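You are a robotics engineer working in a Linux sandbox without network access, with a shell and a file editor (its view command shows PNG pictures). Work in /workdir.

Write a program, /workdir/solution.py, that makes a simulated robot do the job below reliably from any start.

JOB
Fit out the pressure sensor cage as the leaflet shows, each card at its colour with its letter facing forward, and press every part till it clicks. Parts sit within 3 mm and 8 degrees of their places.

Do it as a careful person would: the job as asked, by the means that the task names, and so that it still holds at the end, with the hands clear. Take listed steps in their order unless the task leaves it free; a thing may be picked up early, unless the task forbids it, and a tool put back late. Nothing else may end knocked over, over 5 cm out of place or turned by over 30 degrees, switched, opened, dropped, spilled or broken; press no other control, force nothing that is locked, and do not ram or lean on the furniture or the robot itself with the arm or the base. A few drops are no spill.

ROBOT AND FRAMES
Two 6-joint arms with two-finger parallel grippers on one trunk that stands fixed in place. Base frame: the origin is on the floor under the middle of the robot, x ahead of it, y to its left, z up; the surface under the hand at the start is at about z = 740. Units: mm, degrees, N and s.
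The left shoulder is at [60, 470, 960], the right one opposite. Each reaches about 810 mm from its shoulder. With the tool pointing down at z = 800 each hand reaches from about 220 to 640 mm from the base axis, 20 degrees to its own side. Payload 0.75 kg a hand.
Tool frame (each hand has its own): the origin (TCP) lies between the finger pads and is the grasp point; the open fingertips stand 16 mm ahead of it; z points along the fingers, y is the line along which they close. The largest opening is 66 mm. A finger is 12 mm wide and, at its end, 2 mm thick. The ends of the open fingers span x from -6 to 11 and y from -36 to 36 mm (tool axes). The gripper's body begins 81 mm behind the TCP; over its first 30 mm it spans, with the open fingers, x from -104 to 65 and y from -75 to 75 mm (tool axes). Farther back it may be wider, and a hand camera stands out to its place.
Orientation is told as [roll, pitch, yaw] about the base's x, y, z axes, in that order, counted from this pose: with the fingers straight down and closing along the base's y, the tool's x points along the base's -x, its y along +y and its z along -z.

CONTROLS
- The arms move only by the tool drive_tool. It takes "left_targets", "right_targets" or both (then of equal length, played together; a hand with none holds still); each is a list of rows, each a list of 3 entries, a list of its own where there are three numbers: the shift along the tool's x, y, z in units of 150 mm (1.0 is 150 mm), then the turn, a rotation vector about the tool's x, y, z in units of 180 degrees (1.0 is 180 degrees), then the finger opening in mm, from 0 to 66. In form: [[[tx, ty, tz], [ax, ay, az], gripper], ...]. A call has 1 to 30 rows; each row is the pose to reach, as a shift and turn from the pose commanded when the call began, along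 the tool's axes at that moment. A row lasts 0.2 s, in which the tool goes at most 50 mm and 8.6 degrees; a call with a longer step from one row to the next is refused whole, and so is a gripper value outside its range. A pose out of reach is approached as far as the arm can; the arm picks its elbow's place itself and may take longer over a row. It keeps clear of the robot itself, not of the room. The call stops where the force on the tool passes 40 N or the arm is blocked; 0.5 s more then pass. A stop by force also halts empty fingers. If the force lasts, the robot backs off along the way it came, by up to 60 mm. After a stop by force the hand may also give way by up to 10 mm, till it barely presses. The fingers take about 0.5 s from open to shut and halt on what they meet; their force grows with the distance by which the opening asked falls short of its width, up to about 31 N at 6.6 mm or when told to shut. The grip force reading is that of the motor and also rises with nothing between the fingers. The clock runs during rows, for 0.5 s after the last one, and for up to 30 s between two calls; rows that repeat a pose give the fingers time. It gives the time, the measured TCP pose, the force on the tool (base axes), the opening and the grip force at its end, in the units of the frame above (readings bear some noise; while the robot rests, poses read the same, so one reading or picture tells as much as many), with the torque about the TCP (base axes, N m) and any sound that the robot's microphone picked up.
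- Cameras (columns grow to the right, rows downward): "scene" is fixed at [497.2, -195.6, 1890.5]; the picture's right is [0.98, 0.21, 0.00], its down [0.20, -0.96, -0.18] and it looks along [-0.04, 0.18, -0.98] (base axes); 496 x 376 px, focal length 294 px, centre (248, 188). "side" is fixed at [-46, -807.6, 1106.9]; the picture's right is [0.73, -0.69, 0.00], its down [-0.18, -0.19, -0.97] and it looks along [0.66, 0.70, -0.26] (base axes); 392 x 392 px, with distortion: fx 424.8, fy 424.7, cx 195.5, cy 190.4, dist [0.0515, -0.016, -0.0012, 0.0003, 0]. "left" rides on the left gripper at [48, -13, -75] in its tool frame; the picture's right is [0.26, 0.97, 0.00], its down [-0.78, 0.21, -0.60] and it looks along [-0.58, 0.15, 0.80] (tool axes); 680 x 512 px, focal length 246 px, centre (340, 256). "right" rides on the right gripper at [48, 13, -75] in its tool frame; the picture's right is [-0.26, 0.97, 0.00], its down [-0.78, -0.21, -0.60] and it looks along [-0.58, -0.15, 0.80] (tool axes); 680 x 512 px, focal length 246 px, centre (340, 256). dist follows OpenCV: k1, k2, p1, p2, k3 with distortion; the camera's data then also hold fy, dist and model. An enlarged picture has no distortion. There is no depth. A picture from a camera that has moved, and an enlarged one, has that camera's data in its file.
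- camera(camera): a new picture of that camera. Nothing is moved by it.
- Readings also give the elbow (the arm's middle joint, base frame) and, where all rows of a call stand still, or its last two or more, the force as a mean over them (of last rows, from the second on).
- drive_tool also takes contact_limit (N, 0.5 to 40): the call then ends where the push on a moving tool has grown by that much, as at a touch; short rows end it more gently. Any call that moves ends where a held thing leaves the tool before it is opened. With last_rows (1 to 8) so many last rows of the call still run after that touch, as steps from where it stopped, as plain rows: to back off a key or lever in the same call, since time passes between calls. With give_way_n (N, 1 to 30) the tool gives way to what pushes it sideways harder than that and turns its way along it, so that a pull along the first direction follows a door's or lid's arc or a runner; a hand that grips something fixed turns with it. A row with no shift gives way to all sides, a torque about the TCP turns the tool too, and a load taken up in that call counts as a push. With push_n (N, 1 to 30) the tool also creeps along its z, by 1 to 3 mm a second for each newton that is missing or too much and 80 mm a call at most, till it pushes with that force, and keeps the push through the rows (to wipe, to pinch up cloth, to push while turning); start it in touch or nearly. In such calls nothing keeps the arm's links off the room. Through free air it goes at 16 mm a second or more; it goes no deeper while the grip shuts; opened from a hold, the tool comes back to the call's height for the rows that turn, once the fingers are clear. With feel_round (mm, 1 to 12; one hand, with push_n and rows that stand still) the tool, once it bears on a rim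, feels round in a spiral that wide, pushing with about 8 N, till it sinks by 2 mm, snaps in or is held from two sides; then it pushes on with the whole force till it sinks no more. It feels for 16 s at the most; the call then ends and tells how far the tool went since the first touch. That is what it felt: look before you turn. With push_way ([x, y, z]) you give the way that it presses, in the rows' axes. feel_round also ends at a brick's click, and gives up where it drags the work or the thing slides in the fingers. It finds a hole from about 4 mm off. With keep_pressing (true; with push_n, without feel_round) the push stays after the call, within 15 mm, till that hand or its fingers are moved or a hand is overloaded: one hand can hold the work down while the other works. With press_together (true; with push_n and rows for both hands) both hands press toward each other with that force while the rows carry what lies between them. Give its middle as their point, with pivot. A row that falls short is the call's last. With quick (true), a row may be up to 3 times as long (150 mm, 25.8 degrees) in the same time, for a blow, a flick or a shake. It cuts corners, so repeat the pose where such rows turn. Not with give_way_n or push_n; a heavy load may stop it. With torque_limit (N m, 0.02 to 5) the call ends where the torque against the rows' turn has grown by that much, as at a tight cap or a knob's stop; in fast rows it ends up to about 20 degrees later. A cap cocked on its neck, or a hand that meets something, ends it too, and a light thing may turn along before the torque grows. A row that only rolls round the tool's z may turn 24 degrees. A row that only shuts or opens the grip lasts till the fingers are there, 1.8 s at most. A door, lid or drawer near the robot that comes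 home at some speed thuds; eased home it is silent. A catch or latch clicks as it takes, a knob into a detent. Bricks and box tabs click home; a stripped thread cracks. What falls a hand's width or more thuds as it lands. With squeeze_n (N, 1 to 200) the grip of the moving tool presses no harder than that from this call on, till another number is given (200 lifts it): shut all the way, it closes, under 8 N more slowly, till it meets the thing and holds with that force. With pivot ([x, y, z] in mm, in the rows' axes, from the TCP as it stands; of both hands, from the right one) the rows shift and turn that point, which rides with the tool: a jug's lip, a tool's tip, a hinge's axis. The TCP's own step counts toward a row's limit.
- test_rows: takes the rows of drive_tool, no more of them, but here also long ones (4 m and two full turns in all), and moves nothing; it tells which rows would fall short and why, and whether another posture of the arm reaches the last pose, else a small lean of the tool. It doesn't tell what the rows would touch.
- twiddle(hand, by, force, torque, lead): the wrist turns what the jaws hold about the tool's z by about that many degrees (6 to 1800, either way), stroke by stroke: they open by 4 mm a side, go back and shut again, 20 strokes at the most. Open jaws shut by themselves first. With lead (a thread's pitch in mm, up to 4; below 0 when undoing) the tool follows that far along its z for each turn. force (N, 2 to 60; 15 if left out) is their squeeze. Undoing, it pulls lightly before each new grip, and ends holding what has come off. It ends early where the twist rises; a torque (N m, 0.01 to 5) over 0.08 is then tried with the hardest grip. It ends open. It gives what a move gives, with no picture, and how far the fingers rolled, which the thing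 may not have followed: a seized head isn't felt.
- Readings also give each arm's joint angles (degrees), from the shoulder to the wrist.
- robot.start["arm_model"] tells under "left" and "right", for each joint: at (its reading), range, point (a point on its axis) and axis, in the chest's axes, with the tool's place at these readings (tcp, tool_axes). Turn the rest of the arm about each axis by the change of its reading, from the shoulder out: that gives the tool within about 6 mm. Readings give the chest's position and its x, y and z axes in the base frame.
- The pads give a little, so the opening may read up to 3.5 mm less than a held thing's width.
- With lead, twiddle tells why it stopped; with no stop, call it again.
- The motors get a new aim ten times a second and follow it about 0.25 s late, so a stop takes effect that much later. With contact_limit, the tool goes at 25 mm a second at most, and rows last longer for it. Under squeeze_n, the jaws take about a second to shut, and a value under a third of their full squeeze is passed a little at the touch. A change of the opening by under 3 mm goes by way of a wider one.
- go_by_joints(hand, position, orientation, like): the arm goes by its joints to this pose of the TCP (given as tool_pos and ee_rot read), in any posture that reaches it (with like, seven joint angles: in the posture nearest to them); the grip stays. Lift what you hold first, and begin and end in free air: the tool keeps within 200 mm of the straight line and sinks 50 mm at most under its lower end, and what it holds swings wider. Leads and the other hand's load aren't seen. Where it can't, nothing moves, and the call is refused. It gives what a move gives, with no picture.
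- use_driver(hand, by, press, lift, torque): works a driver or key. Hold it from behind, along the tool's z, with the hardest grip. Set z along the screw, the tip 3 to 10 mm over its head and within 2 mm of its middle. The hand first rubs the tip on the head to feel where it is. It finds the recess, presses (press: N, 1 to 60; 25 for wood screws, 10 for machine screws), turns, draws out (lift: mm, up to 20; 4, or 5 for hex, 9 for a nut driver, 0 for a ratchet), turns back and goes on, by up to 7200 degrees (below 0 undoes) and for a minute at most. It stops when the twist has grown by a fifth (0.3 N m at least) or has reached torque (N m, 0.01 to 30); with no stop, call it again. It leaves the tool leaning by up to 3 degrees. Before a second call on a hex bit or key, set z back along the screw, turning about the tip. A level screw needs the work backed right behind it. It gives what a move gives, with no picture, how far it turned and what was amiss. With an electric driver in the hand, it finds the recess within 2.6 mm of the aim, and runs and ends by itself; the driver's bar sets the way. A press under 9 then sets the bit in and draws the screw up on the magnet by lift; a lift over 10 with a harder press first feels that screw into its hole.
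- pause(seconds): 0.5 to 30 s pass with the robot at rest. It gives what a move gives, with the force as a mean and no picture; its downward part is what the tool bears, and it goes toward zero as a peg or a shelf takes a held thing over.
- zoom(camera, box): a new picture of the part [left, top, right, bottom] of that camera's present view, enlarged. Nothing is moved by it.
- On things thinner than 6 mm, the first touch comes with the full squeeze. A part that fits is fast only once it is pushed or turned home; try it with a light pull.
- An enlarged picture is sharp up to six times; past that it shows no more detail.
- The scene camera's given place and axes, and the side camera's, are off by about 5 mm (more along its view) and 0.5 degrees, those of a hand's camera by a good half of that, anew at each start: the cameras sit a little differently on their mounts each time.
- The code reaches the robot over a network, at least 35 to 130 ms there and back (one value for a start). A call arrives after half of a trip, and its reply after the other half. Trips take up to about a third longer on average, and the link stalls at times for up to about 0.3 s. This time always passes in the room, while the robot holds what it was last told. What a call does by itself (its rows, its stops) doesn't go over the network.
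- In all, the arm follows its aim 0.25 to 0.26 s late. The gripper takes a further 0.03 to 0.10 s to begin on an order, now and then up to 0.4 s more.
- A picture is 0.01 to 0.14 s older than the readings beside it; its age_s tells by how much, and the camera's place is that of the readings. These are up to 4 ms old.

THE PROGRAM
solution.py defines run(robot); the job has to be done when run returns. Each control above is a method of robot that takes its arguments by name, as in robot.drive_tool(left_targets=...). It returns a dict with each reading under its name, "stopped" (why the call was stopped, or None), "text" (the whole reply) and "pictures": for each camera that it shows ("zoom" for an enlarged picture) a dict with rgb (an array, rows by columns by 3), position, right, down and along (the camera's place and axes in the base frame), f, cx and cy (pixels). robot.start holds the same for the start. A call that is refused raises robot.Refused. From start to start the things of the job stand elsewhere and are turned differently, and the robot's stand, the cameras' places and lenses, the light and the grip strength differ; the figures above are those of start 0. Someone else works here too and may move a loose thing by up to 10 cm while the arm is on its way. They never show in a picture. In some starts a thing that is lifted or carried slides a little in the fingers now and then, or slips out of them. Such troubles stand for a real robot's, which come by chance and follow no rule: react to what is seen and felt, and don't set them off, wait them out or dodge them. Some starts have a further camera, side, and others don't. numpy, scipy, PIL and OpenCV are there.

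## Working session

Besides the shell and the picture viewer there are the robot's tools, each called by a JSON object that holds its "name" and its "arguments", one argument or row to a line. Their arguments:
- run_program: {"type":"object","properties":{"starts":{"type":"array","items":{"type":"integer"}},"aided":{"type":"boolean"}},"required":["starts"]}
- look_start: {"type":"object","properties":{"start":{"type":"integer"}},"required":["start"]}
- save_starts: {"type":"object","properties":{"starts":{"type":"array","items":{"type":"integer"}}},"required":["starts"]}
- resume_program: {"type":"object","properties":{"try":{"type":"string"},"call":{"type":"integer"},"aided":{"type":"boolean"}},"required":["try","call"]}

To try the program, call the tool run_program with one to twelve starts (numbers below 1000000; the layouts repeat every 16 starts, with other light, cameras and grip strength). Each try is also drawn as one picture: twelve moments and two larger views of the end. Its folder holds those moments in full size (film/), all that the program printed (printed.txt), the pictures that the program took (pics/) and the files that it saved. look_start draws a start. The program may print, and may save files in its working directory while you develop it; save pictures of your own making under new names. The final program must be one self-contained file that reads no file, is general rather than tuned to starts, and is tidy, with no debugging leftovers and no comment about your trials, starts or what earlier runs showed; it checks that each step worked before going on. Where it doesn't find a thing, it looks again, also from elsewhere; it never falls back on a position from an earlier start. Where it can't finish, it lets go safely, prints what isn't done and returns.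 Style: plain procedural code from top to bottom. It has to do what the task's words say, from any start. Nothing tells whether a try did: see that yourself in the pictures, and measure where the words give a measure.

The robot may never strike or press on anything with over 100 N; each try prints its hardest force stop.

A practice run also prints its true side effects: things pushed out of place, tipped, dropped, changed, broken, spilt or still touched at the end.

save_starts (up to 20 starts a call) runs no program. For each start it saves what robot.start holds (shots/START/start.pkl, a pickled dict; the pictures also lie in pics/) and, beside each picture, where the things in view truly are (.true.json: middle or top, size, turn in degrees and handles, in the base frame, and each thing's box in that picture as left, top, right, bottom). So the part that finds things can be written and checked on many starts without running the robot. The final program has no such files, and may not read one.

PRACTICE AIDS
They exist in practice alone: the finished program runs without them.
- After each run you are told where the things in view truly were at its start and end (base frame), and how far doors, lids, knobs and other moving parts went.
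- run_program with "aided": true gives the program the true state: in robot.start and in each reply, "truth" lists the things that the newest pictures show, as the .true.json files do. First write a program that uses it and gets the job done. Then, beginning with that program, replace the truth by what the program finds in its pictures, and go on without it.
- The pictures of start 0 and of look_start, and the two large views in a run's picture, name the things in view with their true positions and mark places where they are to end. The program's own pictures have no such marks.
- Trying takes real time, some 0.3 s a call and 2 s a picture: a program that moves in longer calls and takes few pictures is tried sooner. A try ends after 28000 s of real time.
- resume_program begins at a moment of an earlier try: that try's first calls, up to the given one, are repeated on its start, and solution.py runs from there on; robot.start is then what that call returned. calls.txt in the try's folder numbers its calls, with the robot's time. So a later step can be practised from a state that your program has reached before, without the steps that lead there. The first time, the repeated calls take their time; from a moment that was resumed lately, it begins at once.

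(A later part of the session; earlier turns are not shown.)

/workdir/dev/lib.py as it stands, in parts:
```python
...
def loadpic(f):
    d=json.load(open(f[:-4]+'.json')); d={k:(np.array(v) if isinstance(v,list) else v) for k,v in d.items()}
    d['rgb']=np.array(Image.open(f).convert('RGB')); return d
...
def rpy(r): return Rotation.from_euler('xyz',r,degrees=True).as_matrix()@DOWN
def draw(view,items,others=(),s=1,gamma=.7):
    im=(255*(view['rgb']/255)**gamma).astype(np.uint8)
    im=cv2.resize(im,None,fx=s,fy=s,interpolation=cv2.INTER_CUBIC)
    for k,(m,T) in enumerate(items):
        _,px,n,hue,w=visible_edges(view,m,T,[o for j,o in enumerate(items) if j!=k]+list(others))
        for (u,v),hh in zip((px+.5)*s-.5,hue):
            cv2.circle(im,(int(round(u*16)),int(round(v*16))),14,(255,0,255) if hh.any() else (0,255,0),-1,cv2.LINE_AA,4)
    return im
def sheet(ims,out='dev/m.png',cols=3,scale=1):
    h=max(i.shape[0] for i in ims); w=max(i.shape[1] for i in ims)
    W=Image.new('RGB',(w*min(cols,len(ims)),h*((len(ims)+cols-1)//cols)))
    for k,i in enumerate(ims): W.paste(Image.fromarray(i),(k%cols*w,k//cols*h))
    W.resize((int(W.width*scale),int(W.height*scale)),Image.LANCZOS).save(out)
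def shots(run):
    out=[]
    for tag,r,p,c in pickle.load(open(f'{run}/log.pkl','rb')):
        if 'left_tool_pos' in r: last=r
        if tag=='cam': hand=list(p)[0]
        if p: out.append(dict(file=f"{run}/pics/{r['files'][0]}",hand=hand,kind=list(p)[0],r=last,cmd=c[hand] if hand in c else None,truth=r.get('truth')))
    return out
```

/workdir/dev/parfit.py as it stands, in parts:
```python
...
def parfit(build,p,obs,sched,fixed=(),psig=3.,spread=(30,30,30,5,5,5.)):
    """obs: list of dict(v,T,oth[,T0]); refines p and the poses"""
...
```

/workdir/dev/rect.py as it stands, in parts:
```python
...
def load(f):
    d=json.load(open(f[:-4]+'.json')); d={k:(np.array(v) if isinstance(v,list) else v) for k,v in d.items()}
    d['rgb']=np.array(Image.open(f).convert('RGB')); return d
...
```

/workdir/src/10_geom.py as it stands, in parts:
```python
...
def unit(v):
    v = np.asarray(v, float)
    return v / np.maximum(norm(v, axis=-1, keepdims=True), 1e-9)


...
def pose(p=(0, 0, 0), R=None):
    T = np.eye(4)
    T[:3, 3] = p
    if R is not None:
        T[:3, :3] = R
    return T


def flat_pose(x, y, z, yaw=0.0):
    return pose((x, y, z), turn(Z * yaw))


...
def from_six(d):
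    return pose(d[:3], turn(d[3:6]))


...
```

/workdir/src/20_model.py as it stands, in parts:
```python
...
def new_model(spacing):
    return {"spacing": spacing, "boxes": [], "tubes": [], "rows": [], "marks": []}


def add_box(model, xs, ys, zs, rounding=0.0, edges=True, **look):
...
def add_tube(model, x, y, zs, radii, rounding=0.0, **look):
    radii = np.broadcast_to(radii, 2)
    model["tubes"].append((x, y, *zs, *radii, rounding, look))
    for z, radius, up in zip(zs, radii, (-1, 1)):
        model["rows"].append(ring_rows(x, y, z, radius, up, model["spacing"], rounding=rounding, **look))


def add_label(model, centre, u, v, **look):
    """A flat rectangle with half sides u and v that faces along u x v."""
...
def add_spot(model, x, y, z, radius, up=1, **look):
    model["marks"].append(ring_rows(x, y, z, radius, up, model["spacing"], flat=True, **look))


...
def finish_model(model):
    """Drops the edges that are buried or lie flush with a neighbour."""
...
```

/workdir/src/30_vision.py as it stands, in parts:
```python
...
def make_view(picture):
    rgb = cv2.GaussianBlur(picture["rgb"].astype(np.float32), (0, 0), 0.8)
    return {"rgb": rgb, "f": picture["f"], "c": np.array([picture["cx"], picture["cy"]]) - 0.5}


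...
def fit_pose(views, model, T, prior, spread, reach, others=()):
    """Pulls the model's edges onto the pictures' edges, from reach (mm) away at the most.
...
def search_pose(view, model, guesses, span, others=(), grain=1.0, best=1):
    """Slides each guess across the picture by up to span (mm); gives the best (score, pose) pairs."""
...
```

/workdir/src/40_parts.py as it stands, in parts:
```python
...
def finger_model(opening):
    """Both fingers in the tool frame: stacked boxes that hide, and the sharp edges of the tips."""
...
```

View /workdir/dev/m.png

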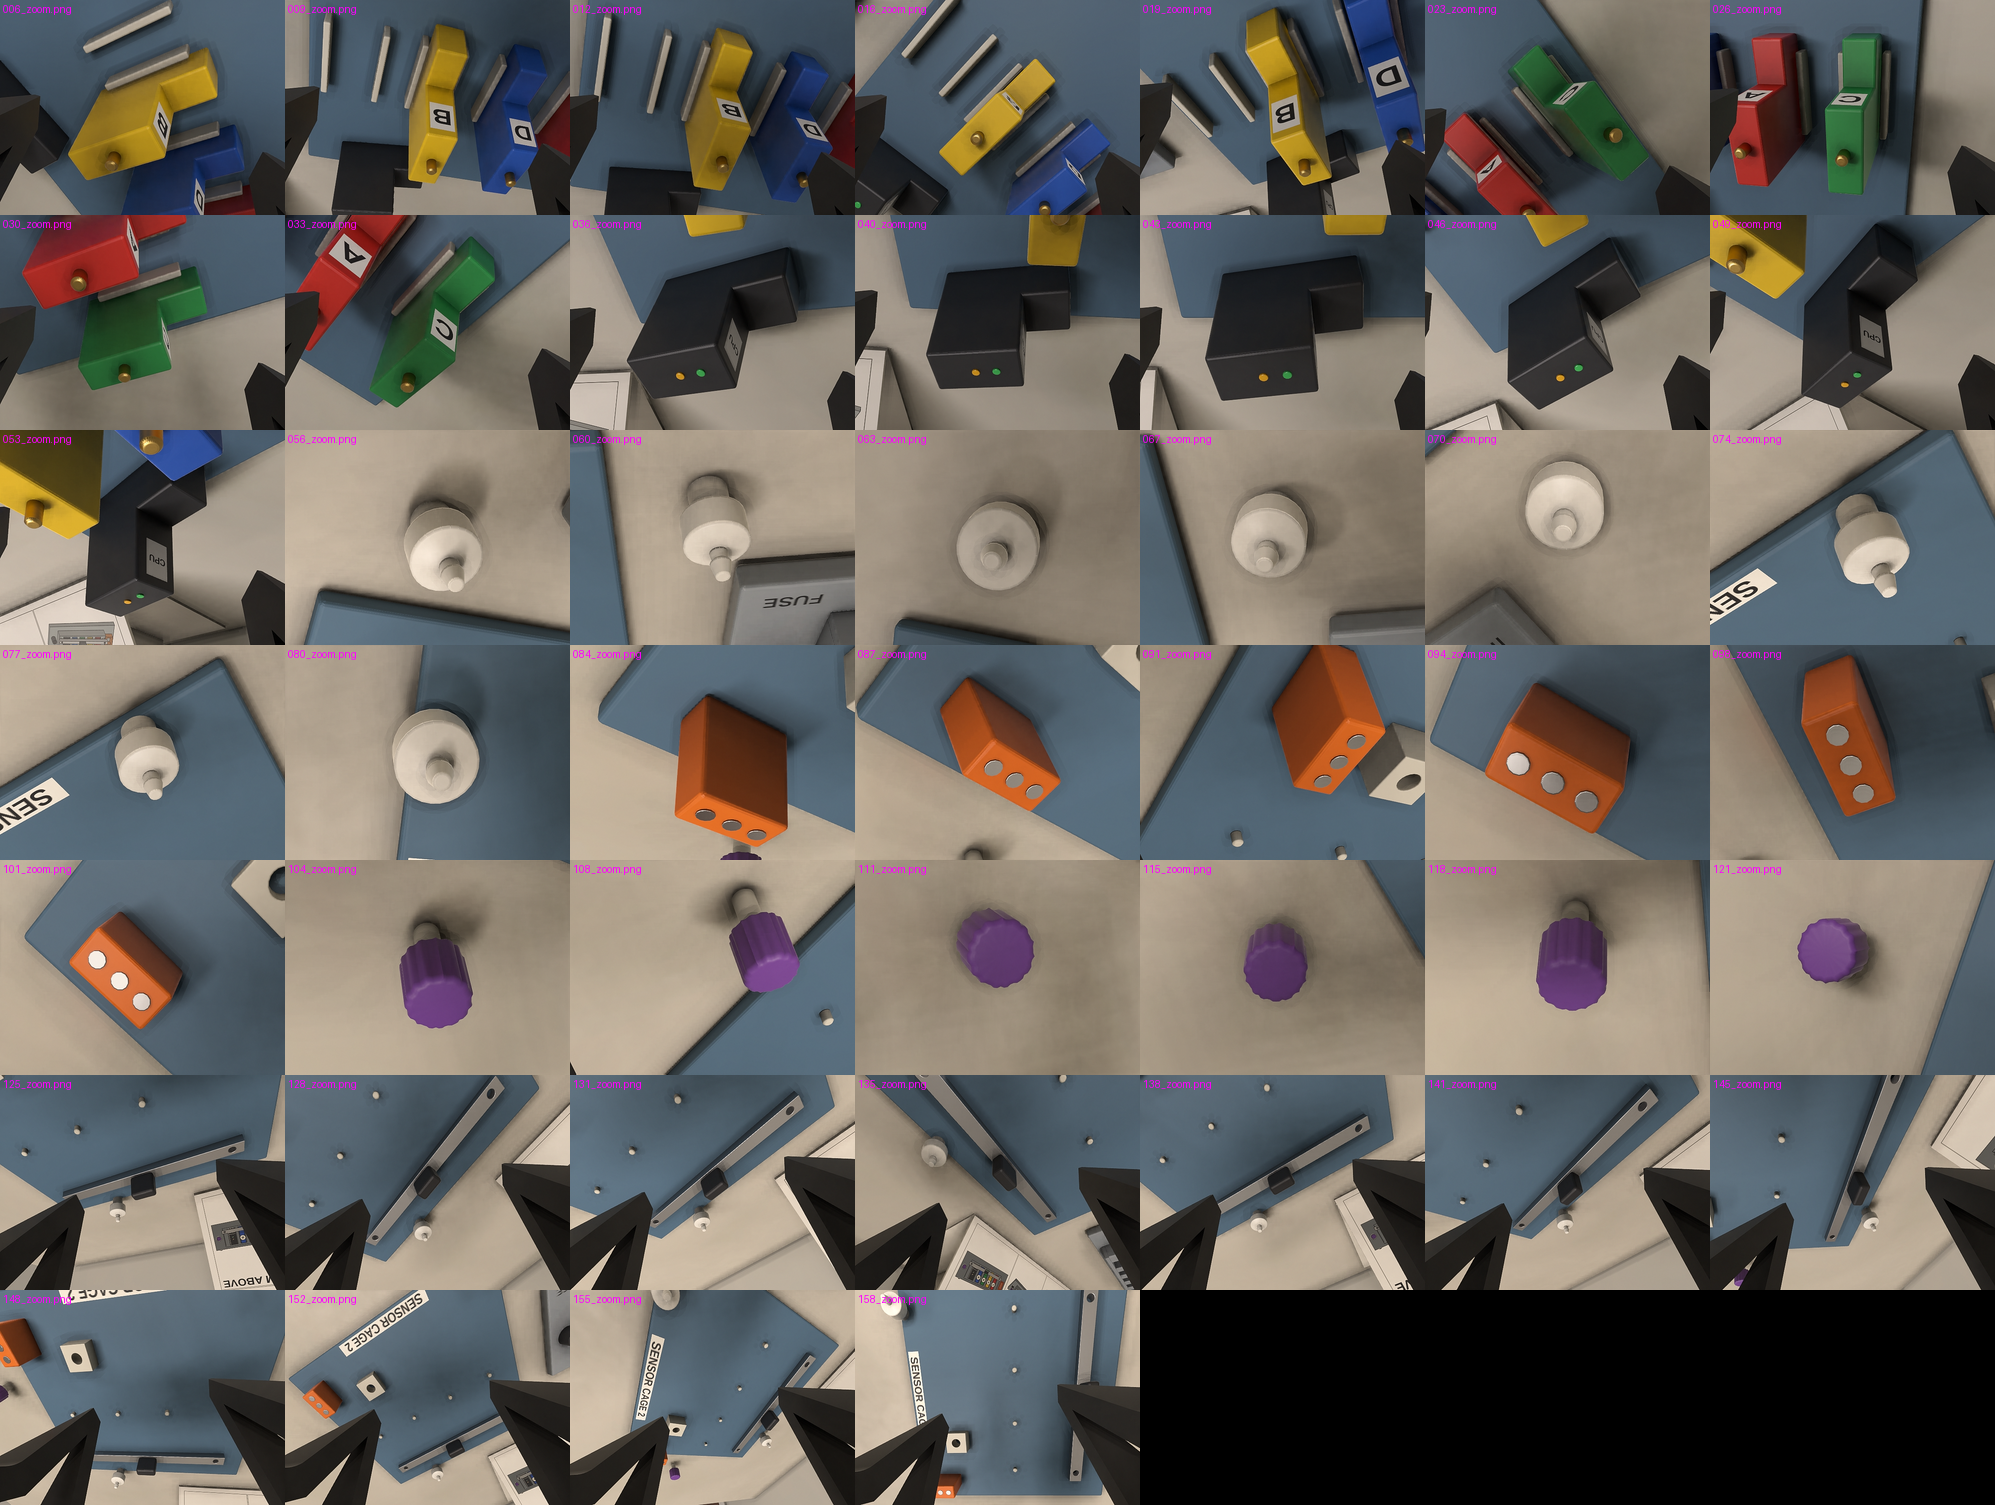

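```bash
cd /workdir; cat > dev/partfit.py <<'E'
import sys; sys.path.insert(0,'dev')
from parfit import *
mounts=pickle.load(open('dev/mounts.pkl','rb'))
O=lambda p:type('o',(),p)
def card(p,c):
    g=O(p); m=new_model(2.); hue=HUE.get(c,DARK); hw=13 if c=='black' else 9
    add_box(m,(-34,34),(-hw,hw),(0,g.zs),rounding=g.r,hue=hue)
    add_box(m,(g.xs,34),(-hw,hw),(g.zs-8,g.zt),rounding=g.r,hue=hue)
    add_label(m,(g.xs-.1,0,g.lz),g.lh*Z,g.lw*Y,hue=BRIGHT)
    if c=='black':
        add_spot(m,g.nx,0,g.zt+.3,g.nr,hue=HUE['green']); add_spot(m,g.nx2,0,g.zt+.3,g.nr,hue=HUE['orange'])
    else: add_tube(m,g.nx,0,(g.zt,g.nz),g.nr,rounding=.7)
    return finish_model(m)
def filt(p):
    g=O(p); m=new_model(1.2)
    add_tube(m,0,0,(0,g.z1),g.r0); add_tube(m,0,0,(g.z1,g.z2),10.5,rounding=g.rr); add_tube(m,0,0,(g.z2,g.z3),g.r2); add_tube(m,0,0,(g.z3,g.z4),(g.r3,g.r4))
    return finish_model(m)
def term(p):
    g=O(p); m=new_model(1.5)
    add_box(m,(-16,16),(-g.w,g.w),(0,g.h),rounding=g.r,hue=HUE['orange'])
    for k in(-1,0,1): add_spot(m,k*g.d,0,g.h+g.e,g.sr,hue=-HUE['orange'])
    return finish_model(m)
def fuse(p):
    g=O(p); m=new_model(1.2)
    add_tube(m,0,0,(0,g.z1),g.r0); add_tube(m,0,0,(g.z1,34),g.r1,rounding=g.rr,hue=HUE['purple'])
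    return finish_model(m)
def bar(p):
    g=O(p); m=new_model(3.)
    add_box(m,(-g.w,g.w),(-104,104),(0,g.h)); add_box(m,(-g.kw,g.kw),(-g.kl,g.kl),(g.h-1,g.kh),rounding=g.kr,hue=DARK)
    for k in(-1,1): add_spot(m,0,k*g.hy,g.h+.05,g.hr)
    return finish_model(m)
J={'card':(['yellow sensor card','green sensor card'],None,dict(zs=25,zt=66,xs=-12,r=1.5,lz=50,lh=10,lw=7.5,nx=11,nz=74,nr=3)),
 'black':(['black controller card'],lambda p:card(p,'black'),dict(zs=25,zt=66,xs=-12,r=1.5,lz=50,lh=10,lw=7.5,nx=2,nx2=12,nr=2)),
 'filter':(['line filter'],filt,dict(z1=12,r0=7,z2=24,rr=.7,z3=28,r2=3,z4=34,r3=3.5,r4=2.5)),
 'term':(['terminal block'],term,dict(w=8,h=35,r=1.5,d=9.5,e=.5,sr=3)),
 'fuse':(['fuse carrier'],fuse,dict(z1=16,r0=4,r1=9.2,rr=.8)),
 'bar':(['lock bar'],bar,dict(w=7,h=8,kw=7,kl=12,kh=34,kr=2,hy=93,hr=3.7))}
S=[x for x in shots('runs/007_start10') if x['kind']=='zoom']; ims=[]
for key in sys.argv[1:]:
    names,build,p=J[key]
    if key=='card': build=lambda p:card(p,'yellow'); HUE['yellow']=unit(HUE['yellow']+HUE['green'])
    m=build(p); obs=[]
    for sh in S:
        t=sh['truth']
        if t['name'] not in names: continue
        h=sh['hand']; M=mounts[10,h]; v=make_view(loadpic(sh['file']))
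        Tt=pose(sh['r'][h+'_tool_pos'],rpy(sh['r'][h+'_ee_rot']))
        if h=='right': Tt=Tt@from_six(np.array([0,2,0,-1.3,-1.5,2]))
        T0=inv(Tt@M)@flat_pose(*t['centre'][:2],t['foot_top_z'][0],t['yaw']+90)
        oth=[(finger_model(66),inv(M))]
        if key=='card':
            for sg in(-1,1):
                o=new_model(9); add_box(o,(-20,20),(sg*11,sg*17),(0,13),edges=False); add_box(o,(-34,34),(sg*41,sg*59),(0,66),edges=False) if (sg>0)==('yellow' in t['name']) else 0; oth.append((o,T0))
        sc,T=search_pose(v,m,[pose(T0[:3,3]*z)@T0@flat_pose(0,0,0,a) for a in(-3,0,3) for z in(-.06,-.03,0,.03,.06)],25,oth,grain=.7)[0]
        oth=oth[:1]+[(o,T) for o,_ in oth[1:]]
        T,I,share,n=fit_pose([v],m,T,T0,np.diag([30,30,30,2,2,2.])**2,4,oth)
        obs.append(dict(v=v,T=T,oth=oth,T0=T0))
    p=parfit(build,p,obs,[2,2,1.5,1.5,1,1,.7,.7,.5,.5,.35,.35,.25,.25,.2,.2],spread=(30,30,30,2,2,2))
    m=build(p); ims+=[draw(o['v'],[(m,o['T'])],o['oth']) for o in (obs[1],obs[4])]
sheet(ims,cols=4,scale=.75)
E
time python3 dev/partfit.py card black filter term fuse bar | grep -v '^[0-9]'
```

```text
zs=25.99(±0.4), zt=66.20(±0.6), xs=-10.04, r=1.68(±0.2), lz=51.14(±0.5), lh=10.17, lw=7.07, nx=11.99, nz=73.68(±0.7), nr=3.04
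zs=26.37(±0.2), zt=66.10(±0.3), xs=-10.08, r=2.27(±0.2), lz=50.97(±0.3), lh=9.99, lw=6.99, nx=2.02(±0.2), nx2=12.06(±0.2), nr=1.93
z1=11.96(±0.3), r0=6.49, z2=21.12(±0.3), rr=-0.60(±0.3), z3=25.74(±0.4), r2=0.71, z4=33.32(±0.4), r3=3.57, r4=2.32
w=7.98, h=35.68(±0.3), r=1.64(±0.5), d=9.50, e=0.45(±0.2), sr=2.95
z1=15.95(±0.4), r0=4.02, r1=9.61(±0.2), rr=1.54(±0.4)
w=7.01, h=8.29(±0.2), kw=5.72(±0.5), kl=12.64(±0.3), kh=33.25(±0.6), kr=2.33(±1.5), hy=93.11(±0.2), hr=3.65
real	0m11.642s
user	0m11.445s
sys	0m0.273s
```

View /workdir/dev/m.png

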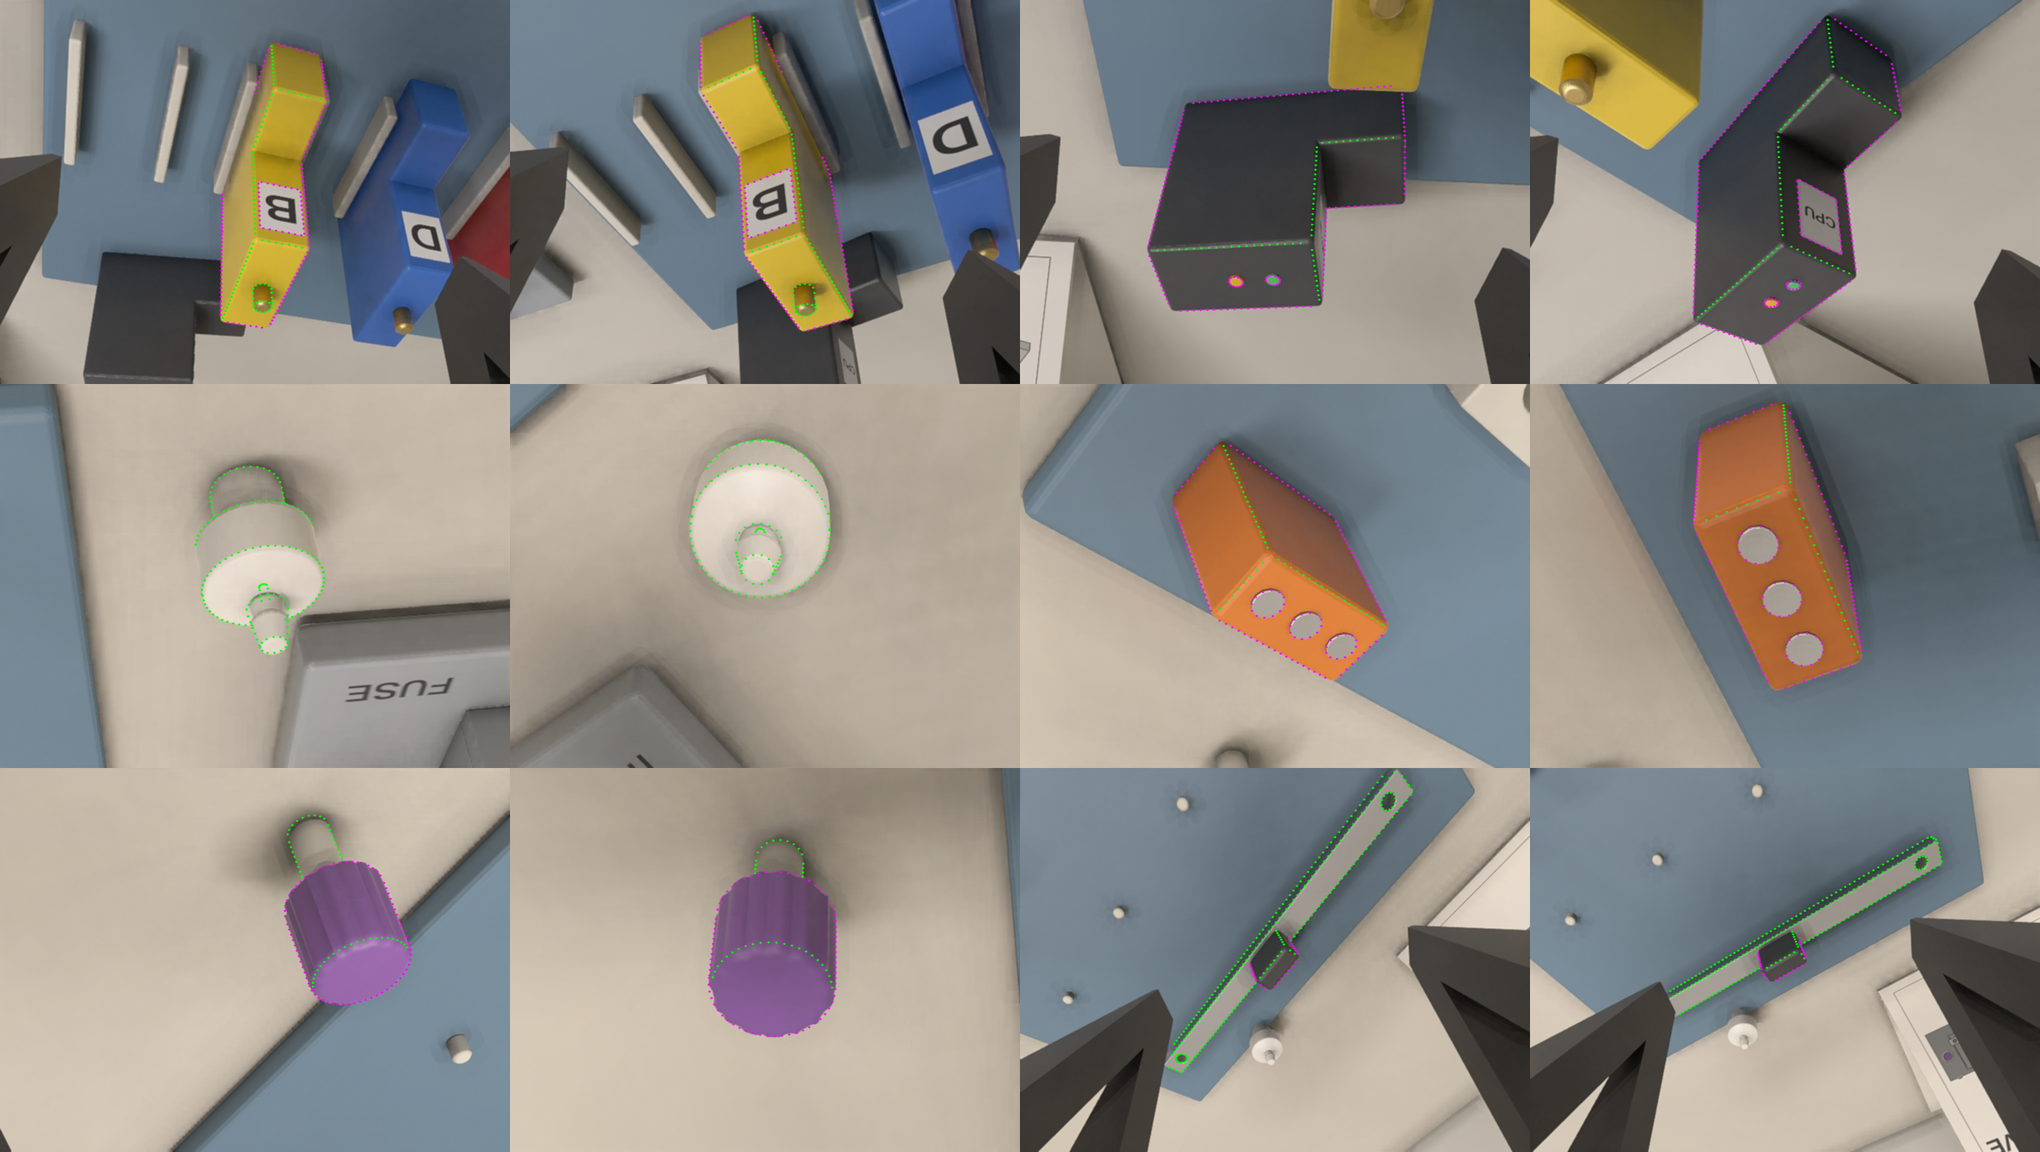

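```bash
cd /workdir; ls; ls src dev runs; cat src/10_geom.py src/20_model.py
```

```text
dev
pics
runs
shots
solution.py
src
start0
dev:
armdata.pkl
armdata.py
armfit.py
base0.py
cage.pkl
cagefit.py
fing.py
fitfinger.py
lib.py
m.png
m2.png
mont.py
mounts.pkl
parfit.py
partfit.py
rect.py
scenes.png

runs:
002_start0
003_start1
004_start1
005_start0
006_start10
006_start12
007_start10

src:
10_geom.py
20_model.py
30_vision.py
40_parts.py
import cv2
import numpy as np
from scipy.optimize import least_squares
from scipy.spatial.transform import Rotation

# ---------------------------------------------------------------- poses
# A pose is a 4 x 4 matrix; lengths are in mm and angles in degrees.

X, Y, Z = np.eye(3)
DOWN = np.diag([-1.0, 1.0, -1.0])  # tool axes with the fingers straight down
inv = np.linalg.inv
norm = np.linalg.norm


def unit(v):
    v = np.asarray(v, float)
    return v / np.maximum(norm(v, axis=-1, keepdims=True), 1e-9)


def turn(vector):
    return Rotation.from_rotvec(vector, degrees=True).as_matrix()


def turn_of(R):
    return Rotation.from_matrix(R[:3, :3]).as_rotvec(degrees=True)


def pose(p=(0, 0, 0), R=None):
    T = np.eye(4)
    T[:3, 3] = p
    if R is not None:
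        T[:3, :3] = R
    return T


def flat_pose(x, y, z, yaw=0.0):
    return pose((x, y, z), turn(Z * yaw))


def yaw_of(T):
    return np.degrees(np.arctan2(T[1, 0], T[0, 0]))


def apply(T, points):
    return np.asarray(points, float) @ T[:3, :3].T + T[:3, 3]


def from_six(d):
    return pose(d[:3], turn(d[3:6]))


def to_six(T):
    return np.r_[T[:3, 3], turn_of(T)]


def angle_between(a, b):
    return np.degrees(np.arccos(np.clip(np.sum(unit(a) * unit(b), -1), -1, 1)))


def wrap(angle, period=360.0):
    return (angle + period / 2) % period - period / 2


# ---------------------------------------------------------------- shape models
# A model holds solids (for hiding) and sample points on its edges (for fitting).
# Each sample is a row: point, tangent, the two faces' normals, rounding, hue, weight.

PLAIN = np.zeros(3)


def hue_of(rgb):
    v = np.log(np.asarray(rgb, float) + 25)
    return unit(v - v.mean())


def edge_rows(points, tangent, n1, n2, rounding=0.0, hue=PLAIN, weight=1.0):
    count = len(points)
    parts = [points, tangent, n1, n2, [rounding], hue, [weight]]
    return np.hstack([np.broadcast_to(np.asarray(a, float), (count, np.shape(a)[-1])) for a in parts])


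def line_rows(a, b, n1, n2, spacing, **look):
    a, b = np.asarray(a, float), np.asarray(b, float)
    count = max(2, int(round(norm(b - a) / spacing)))
    t = (np.arange(count)[:, None] + 0.5) / count
    return edge_rows(a + t * (b - a), unit(b - a), n1, n2, **look)


def ring_rows(x, y, z, radius, up, spacing, flat=False, **look):
    a = np.linspace(0, 2 * np.pi, max(12, int(2 * np.pi * radius / spacing)), endpoint=False)
    out = np.stack([np.cos(a), np.sin(a), 0 * a], 1)
    rounding = look.get("rounding", 0.0)
    points = [x, y, z - up * rounding] + (radius - rounding) * out
    return edge_rows(points, np.cross(Z, out), up * Z, out * (1e-3 if flat else 1), **look)


def new_model(spacing):
    return {"spacing": spacing, "boxes": [], "tubes": [], "rows": [], "marks": []}


def add_box(model, xs, ys, zs, rounding=0.0, edges=True, **look):
    lo, hi = np.sort(np.array([xs, ys, zs], float), 1).T
    model["boxes"].append((lo, hi, rounding))
    for k in range(3 if edges else 0):
        i, j = (k + 1) % 3, (k + 2) % 3
        for si in (-1, 1):
            for sj in (-1, 1):
                a, b = lo + rounding, hi - rounding
                a[i] = b[i] = b[i] if si > 0 else a[i]
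                a[j] = b[j] = b[j] if sj > 0 else a[j]
                n1, n2 = si * np.eye(3)[i], sj * np.eye(3)[j]
                model["rows"].append(line_rows(a, b, n1, n2, model["spacing"], rounding=rounding, **look))


def add_tube(model, x, y, zs, radii, rounding=0.0, **look):
    radii = np.broadcast_to(radii, 2)
    model["tubes"].append((x, y, *zs, *radii, rounding, look))
    for z, radius, up in zip(zs, radii, (-1, 1)):
        model["rows"].append(ring_rows(x, y, z, radius, up, model["spacing"], rounding=rounding, **look))


def add_label(model, centre, u, v, **look):
    """A flat rectangle with half sides u and v that faces along u x v."""
    centre, u, v = (np.asarray(a, float) for a in (centre, u, v))
    face = unit(np.cross(u, v))
    for out, along in ((u, v), (-u, v), (v, u), (-v, u)):
        ends = centre + out - along, centre + out + along
        model["marks"].append(line_rows(*ends, face, 1e-3 * unit(out), model["spacing"], **look))


def add_spot(model, x, y, z, radius, up=1, **look):
    model["marks"].append(ring_rows(x, y, z, radius, up, model["spacing"], flat=True, **look))


def inside(model, points):
    hit = np.zeros(len(points), bool)
    for lo, hi, _ in model["boxes"]:
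        hit |= np.all((points > lo) & (points < hi), 1)
    for x, y, z0, z1, r0, r1, _, _ in model["tubes"]:
        z = points[:, 2]
        hit |= (z > z0) & (z < z1) & (norm(points[:, :2] - (x, y), axis=1) < r0 + (r1 - r0) * (z - z0) / (z1 - z0))
    return hit


def finish_model(model):
    """Drops the edges that are buried or lie flush with a neighbour."""
    rows = np.vstack(model["rows"])
    n1, n2 = rows[:, 6:9], rows[:, 9:12]
    corner = rows[:, :3] + rows[:, 12:13] * (n1 + n2)
    filled = sum(inside(model, corner + 0.3 * (a * n1 + b * n2)).astype(int) for a in (-1, 1) for b in (-1, 1))
    model["rows"] = np.vstack([rows[(filled <= 1) | (filled == 3)]] + model["marks"])
    return model


def hidden_by(model, points, eye):
    """Which points the model's solids hide from the eye (all in the model's frame)."""
    ray = eye - points
    ray[np.abs(ray) < 1e-9] = 1e-9
    hit = np.zeros(len(points), bool)
    for lo, hi, rounding in model["boxes"]:
        slack = 0.12 + 0.32 * rounding
        a, b = (lo + slack - points) / ray, (hi - slack - points) / ray
        hit |= np.maximum(np.minimum(a, b).max(1), 0) < np.minimum(np.maximum(a, b).min(1), 1)
    for x, y, z0, z1, r0, r1, rounding, _ in model["tubes"]:
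        slack = 0.12 + 0.32 * rounding
        a, b = (z0 + slack - points[:, 2]) / ray[:, 2], (z1 - slack - points[:, 2]) / ray[:, 2]
        first, last = np.maximum(np.minimum(a, b), 0), np.minimum(np.maximum(a, b), 1)
        start, way = points[:, :2] - (x, y), ray[:, :2]
        t = np.clip(-np.sum(start * way, 1) / np.sum(way * way, 1), first, last)
        hit |= (first < last) & (norm(start + t[:, None] * way, axis=1) < min(r0, r1) - slack)
    return hit


def outline(model, eye):
    """The edges that face the eye: points, outward directions, hues and weights."""
    rows = [model["rows"]]
    for x, y, z0, z1, r0, r1, rounding, look in model["tubes"]:
        to_eye = eye[:2] - (x, y)
        slope = (r1 - r0) / (z1 - z0)
        cosine = (r0 + slope * (eye[2] - z0)) / max(norm(to_eye), 1e-6)
        for side in (-1, 1) if abs(cosine) < 0.95 else ():
            a = np.arctan2(to_eye[1], to_eye[0]) + side * np.arccos(cosine)
            out = np.array([np.cos(a), np.sin(a), 0])
            ends = [x, y, z0 + rounding] + r0 * out, [x, y, z1 - rounding] + r1 * out
            rows.append(line_rows(*ends, unit(eye - ends[0]), out, model["spacing"], **look))
    rows = np.vstack(rows)
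    points, tangent, n1, n2 = (rows[:, k:k + 3] for k in (0, 3, 6, 9))
    view = unit(eye - points)
    face1, face2 = np.sum(n1 * view, 1), np.sum(n2 * view, 1)
    flat = norm(n2, axis=1) < 0.5
    crease = (np.minimum(face1, face2) > 0.02) & ~flat
    out = unit(np.cross(tangent, view))
    out *= np.where(np.sum(out * np.where(flat[:, None], n2, n1 + n2), 1) < 0, -1, 1)[:, None]
    points = points + rows[:, 12:13] * np.where(crease[:, None], unit(n1 + n2), out)
    hue = np.where(crease[:, None], 0, rows[:, 13:16])
    weight = rows[:, 16] * np.where(crease, 0.6 / (1 + rows[:, 12]), 1)
    seen = np.where(flat, face1 > 0.15, np.maximum(face1, face2) > 0.05)
    seen &= (np.abs(np.sum(tangent * view, 1)) < 0.97) & (weight > 0)
    seen[seen] = ~hidden_by(model, points[seen] + 0.3 * view[seen], eye)
    return points[seen], out[seen], hue[seen], weight[seen]
```

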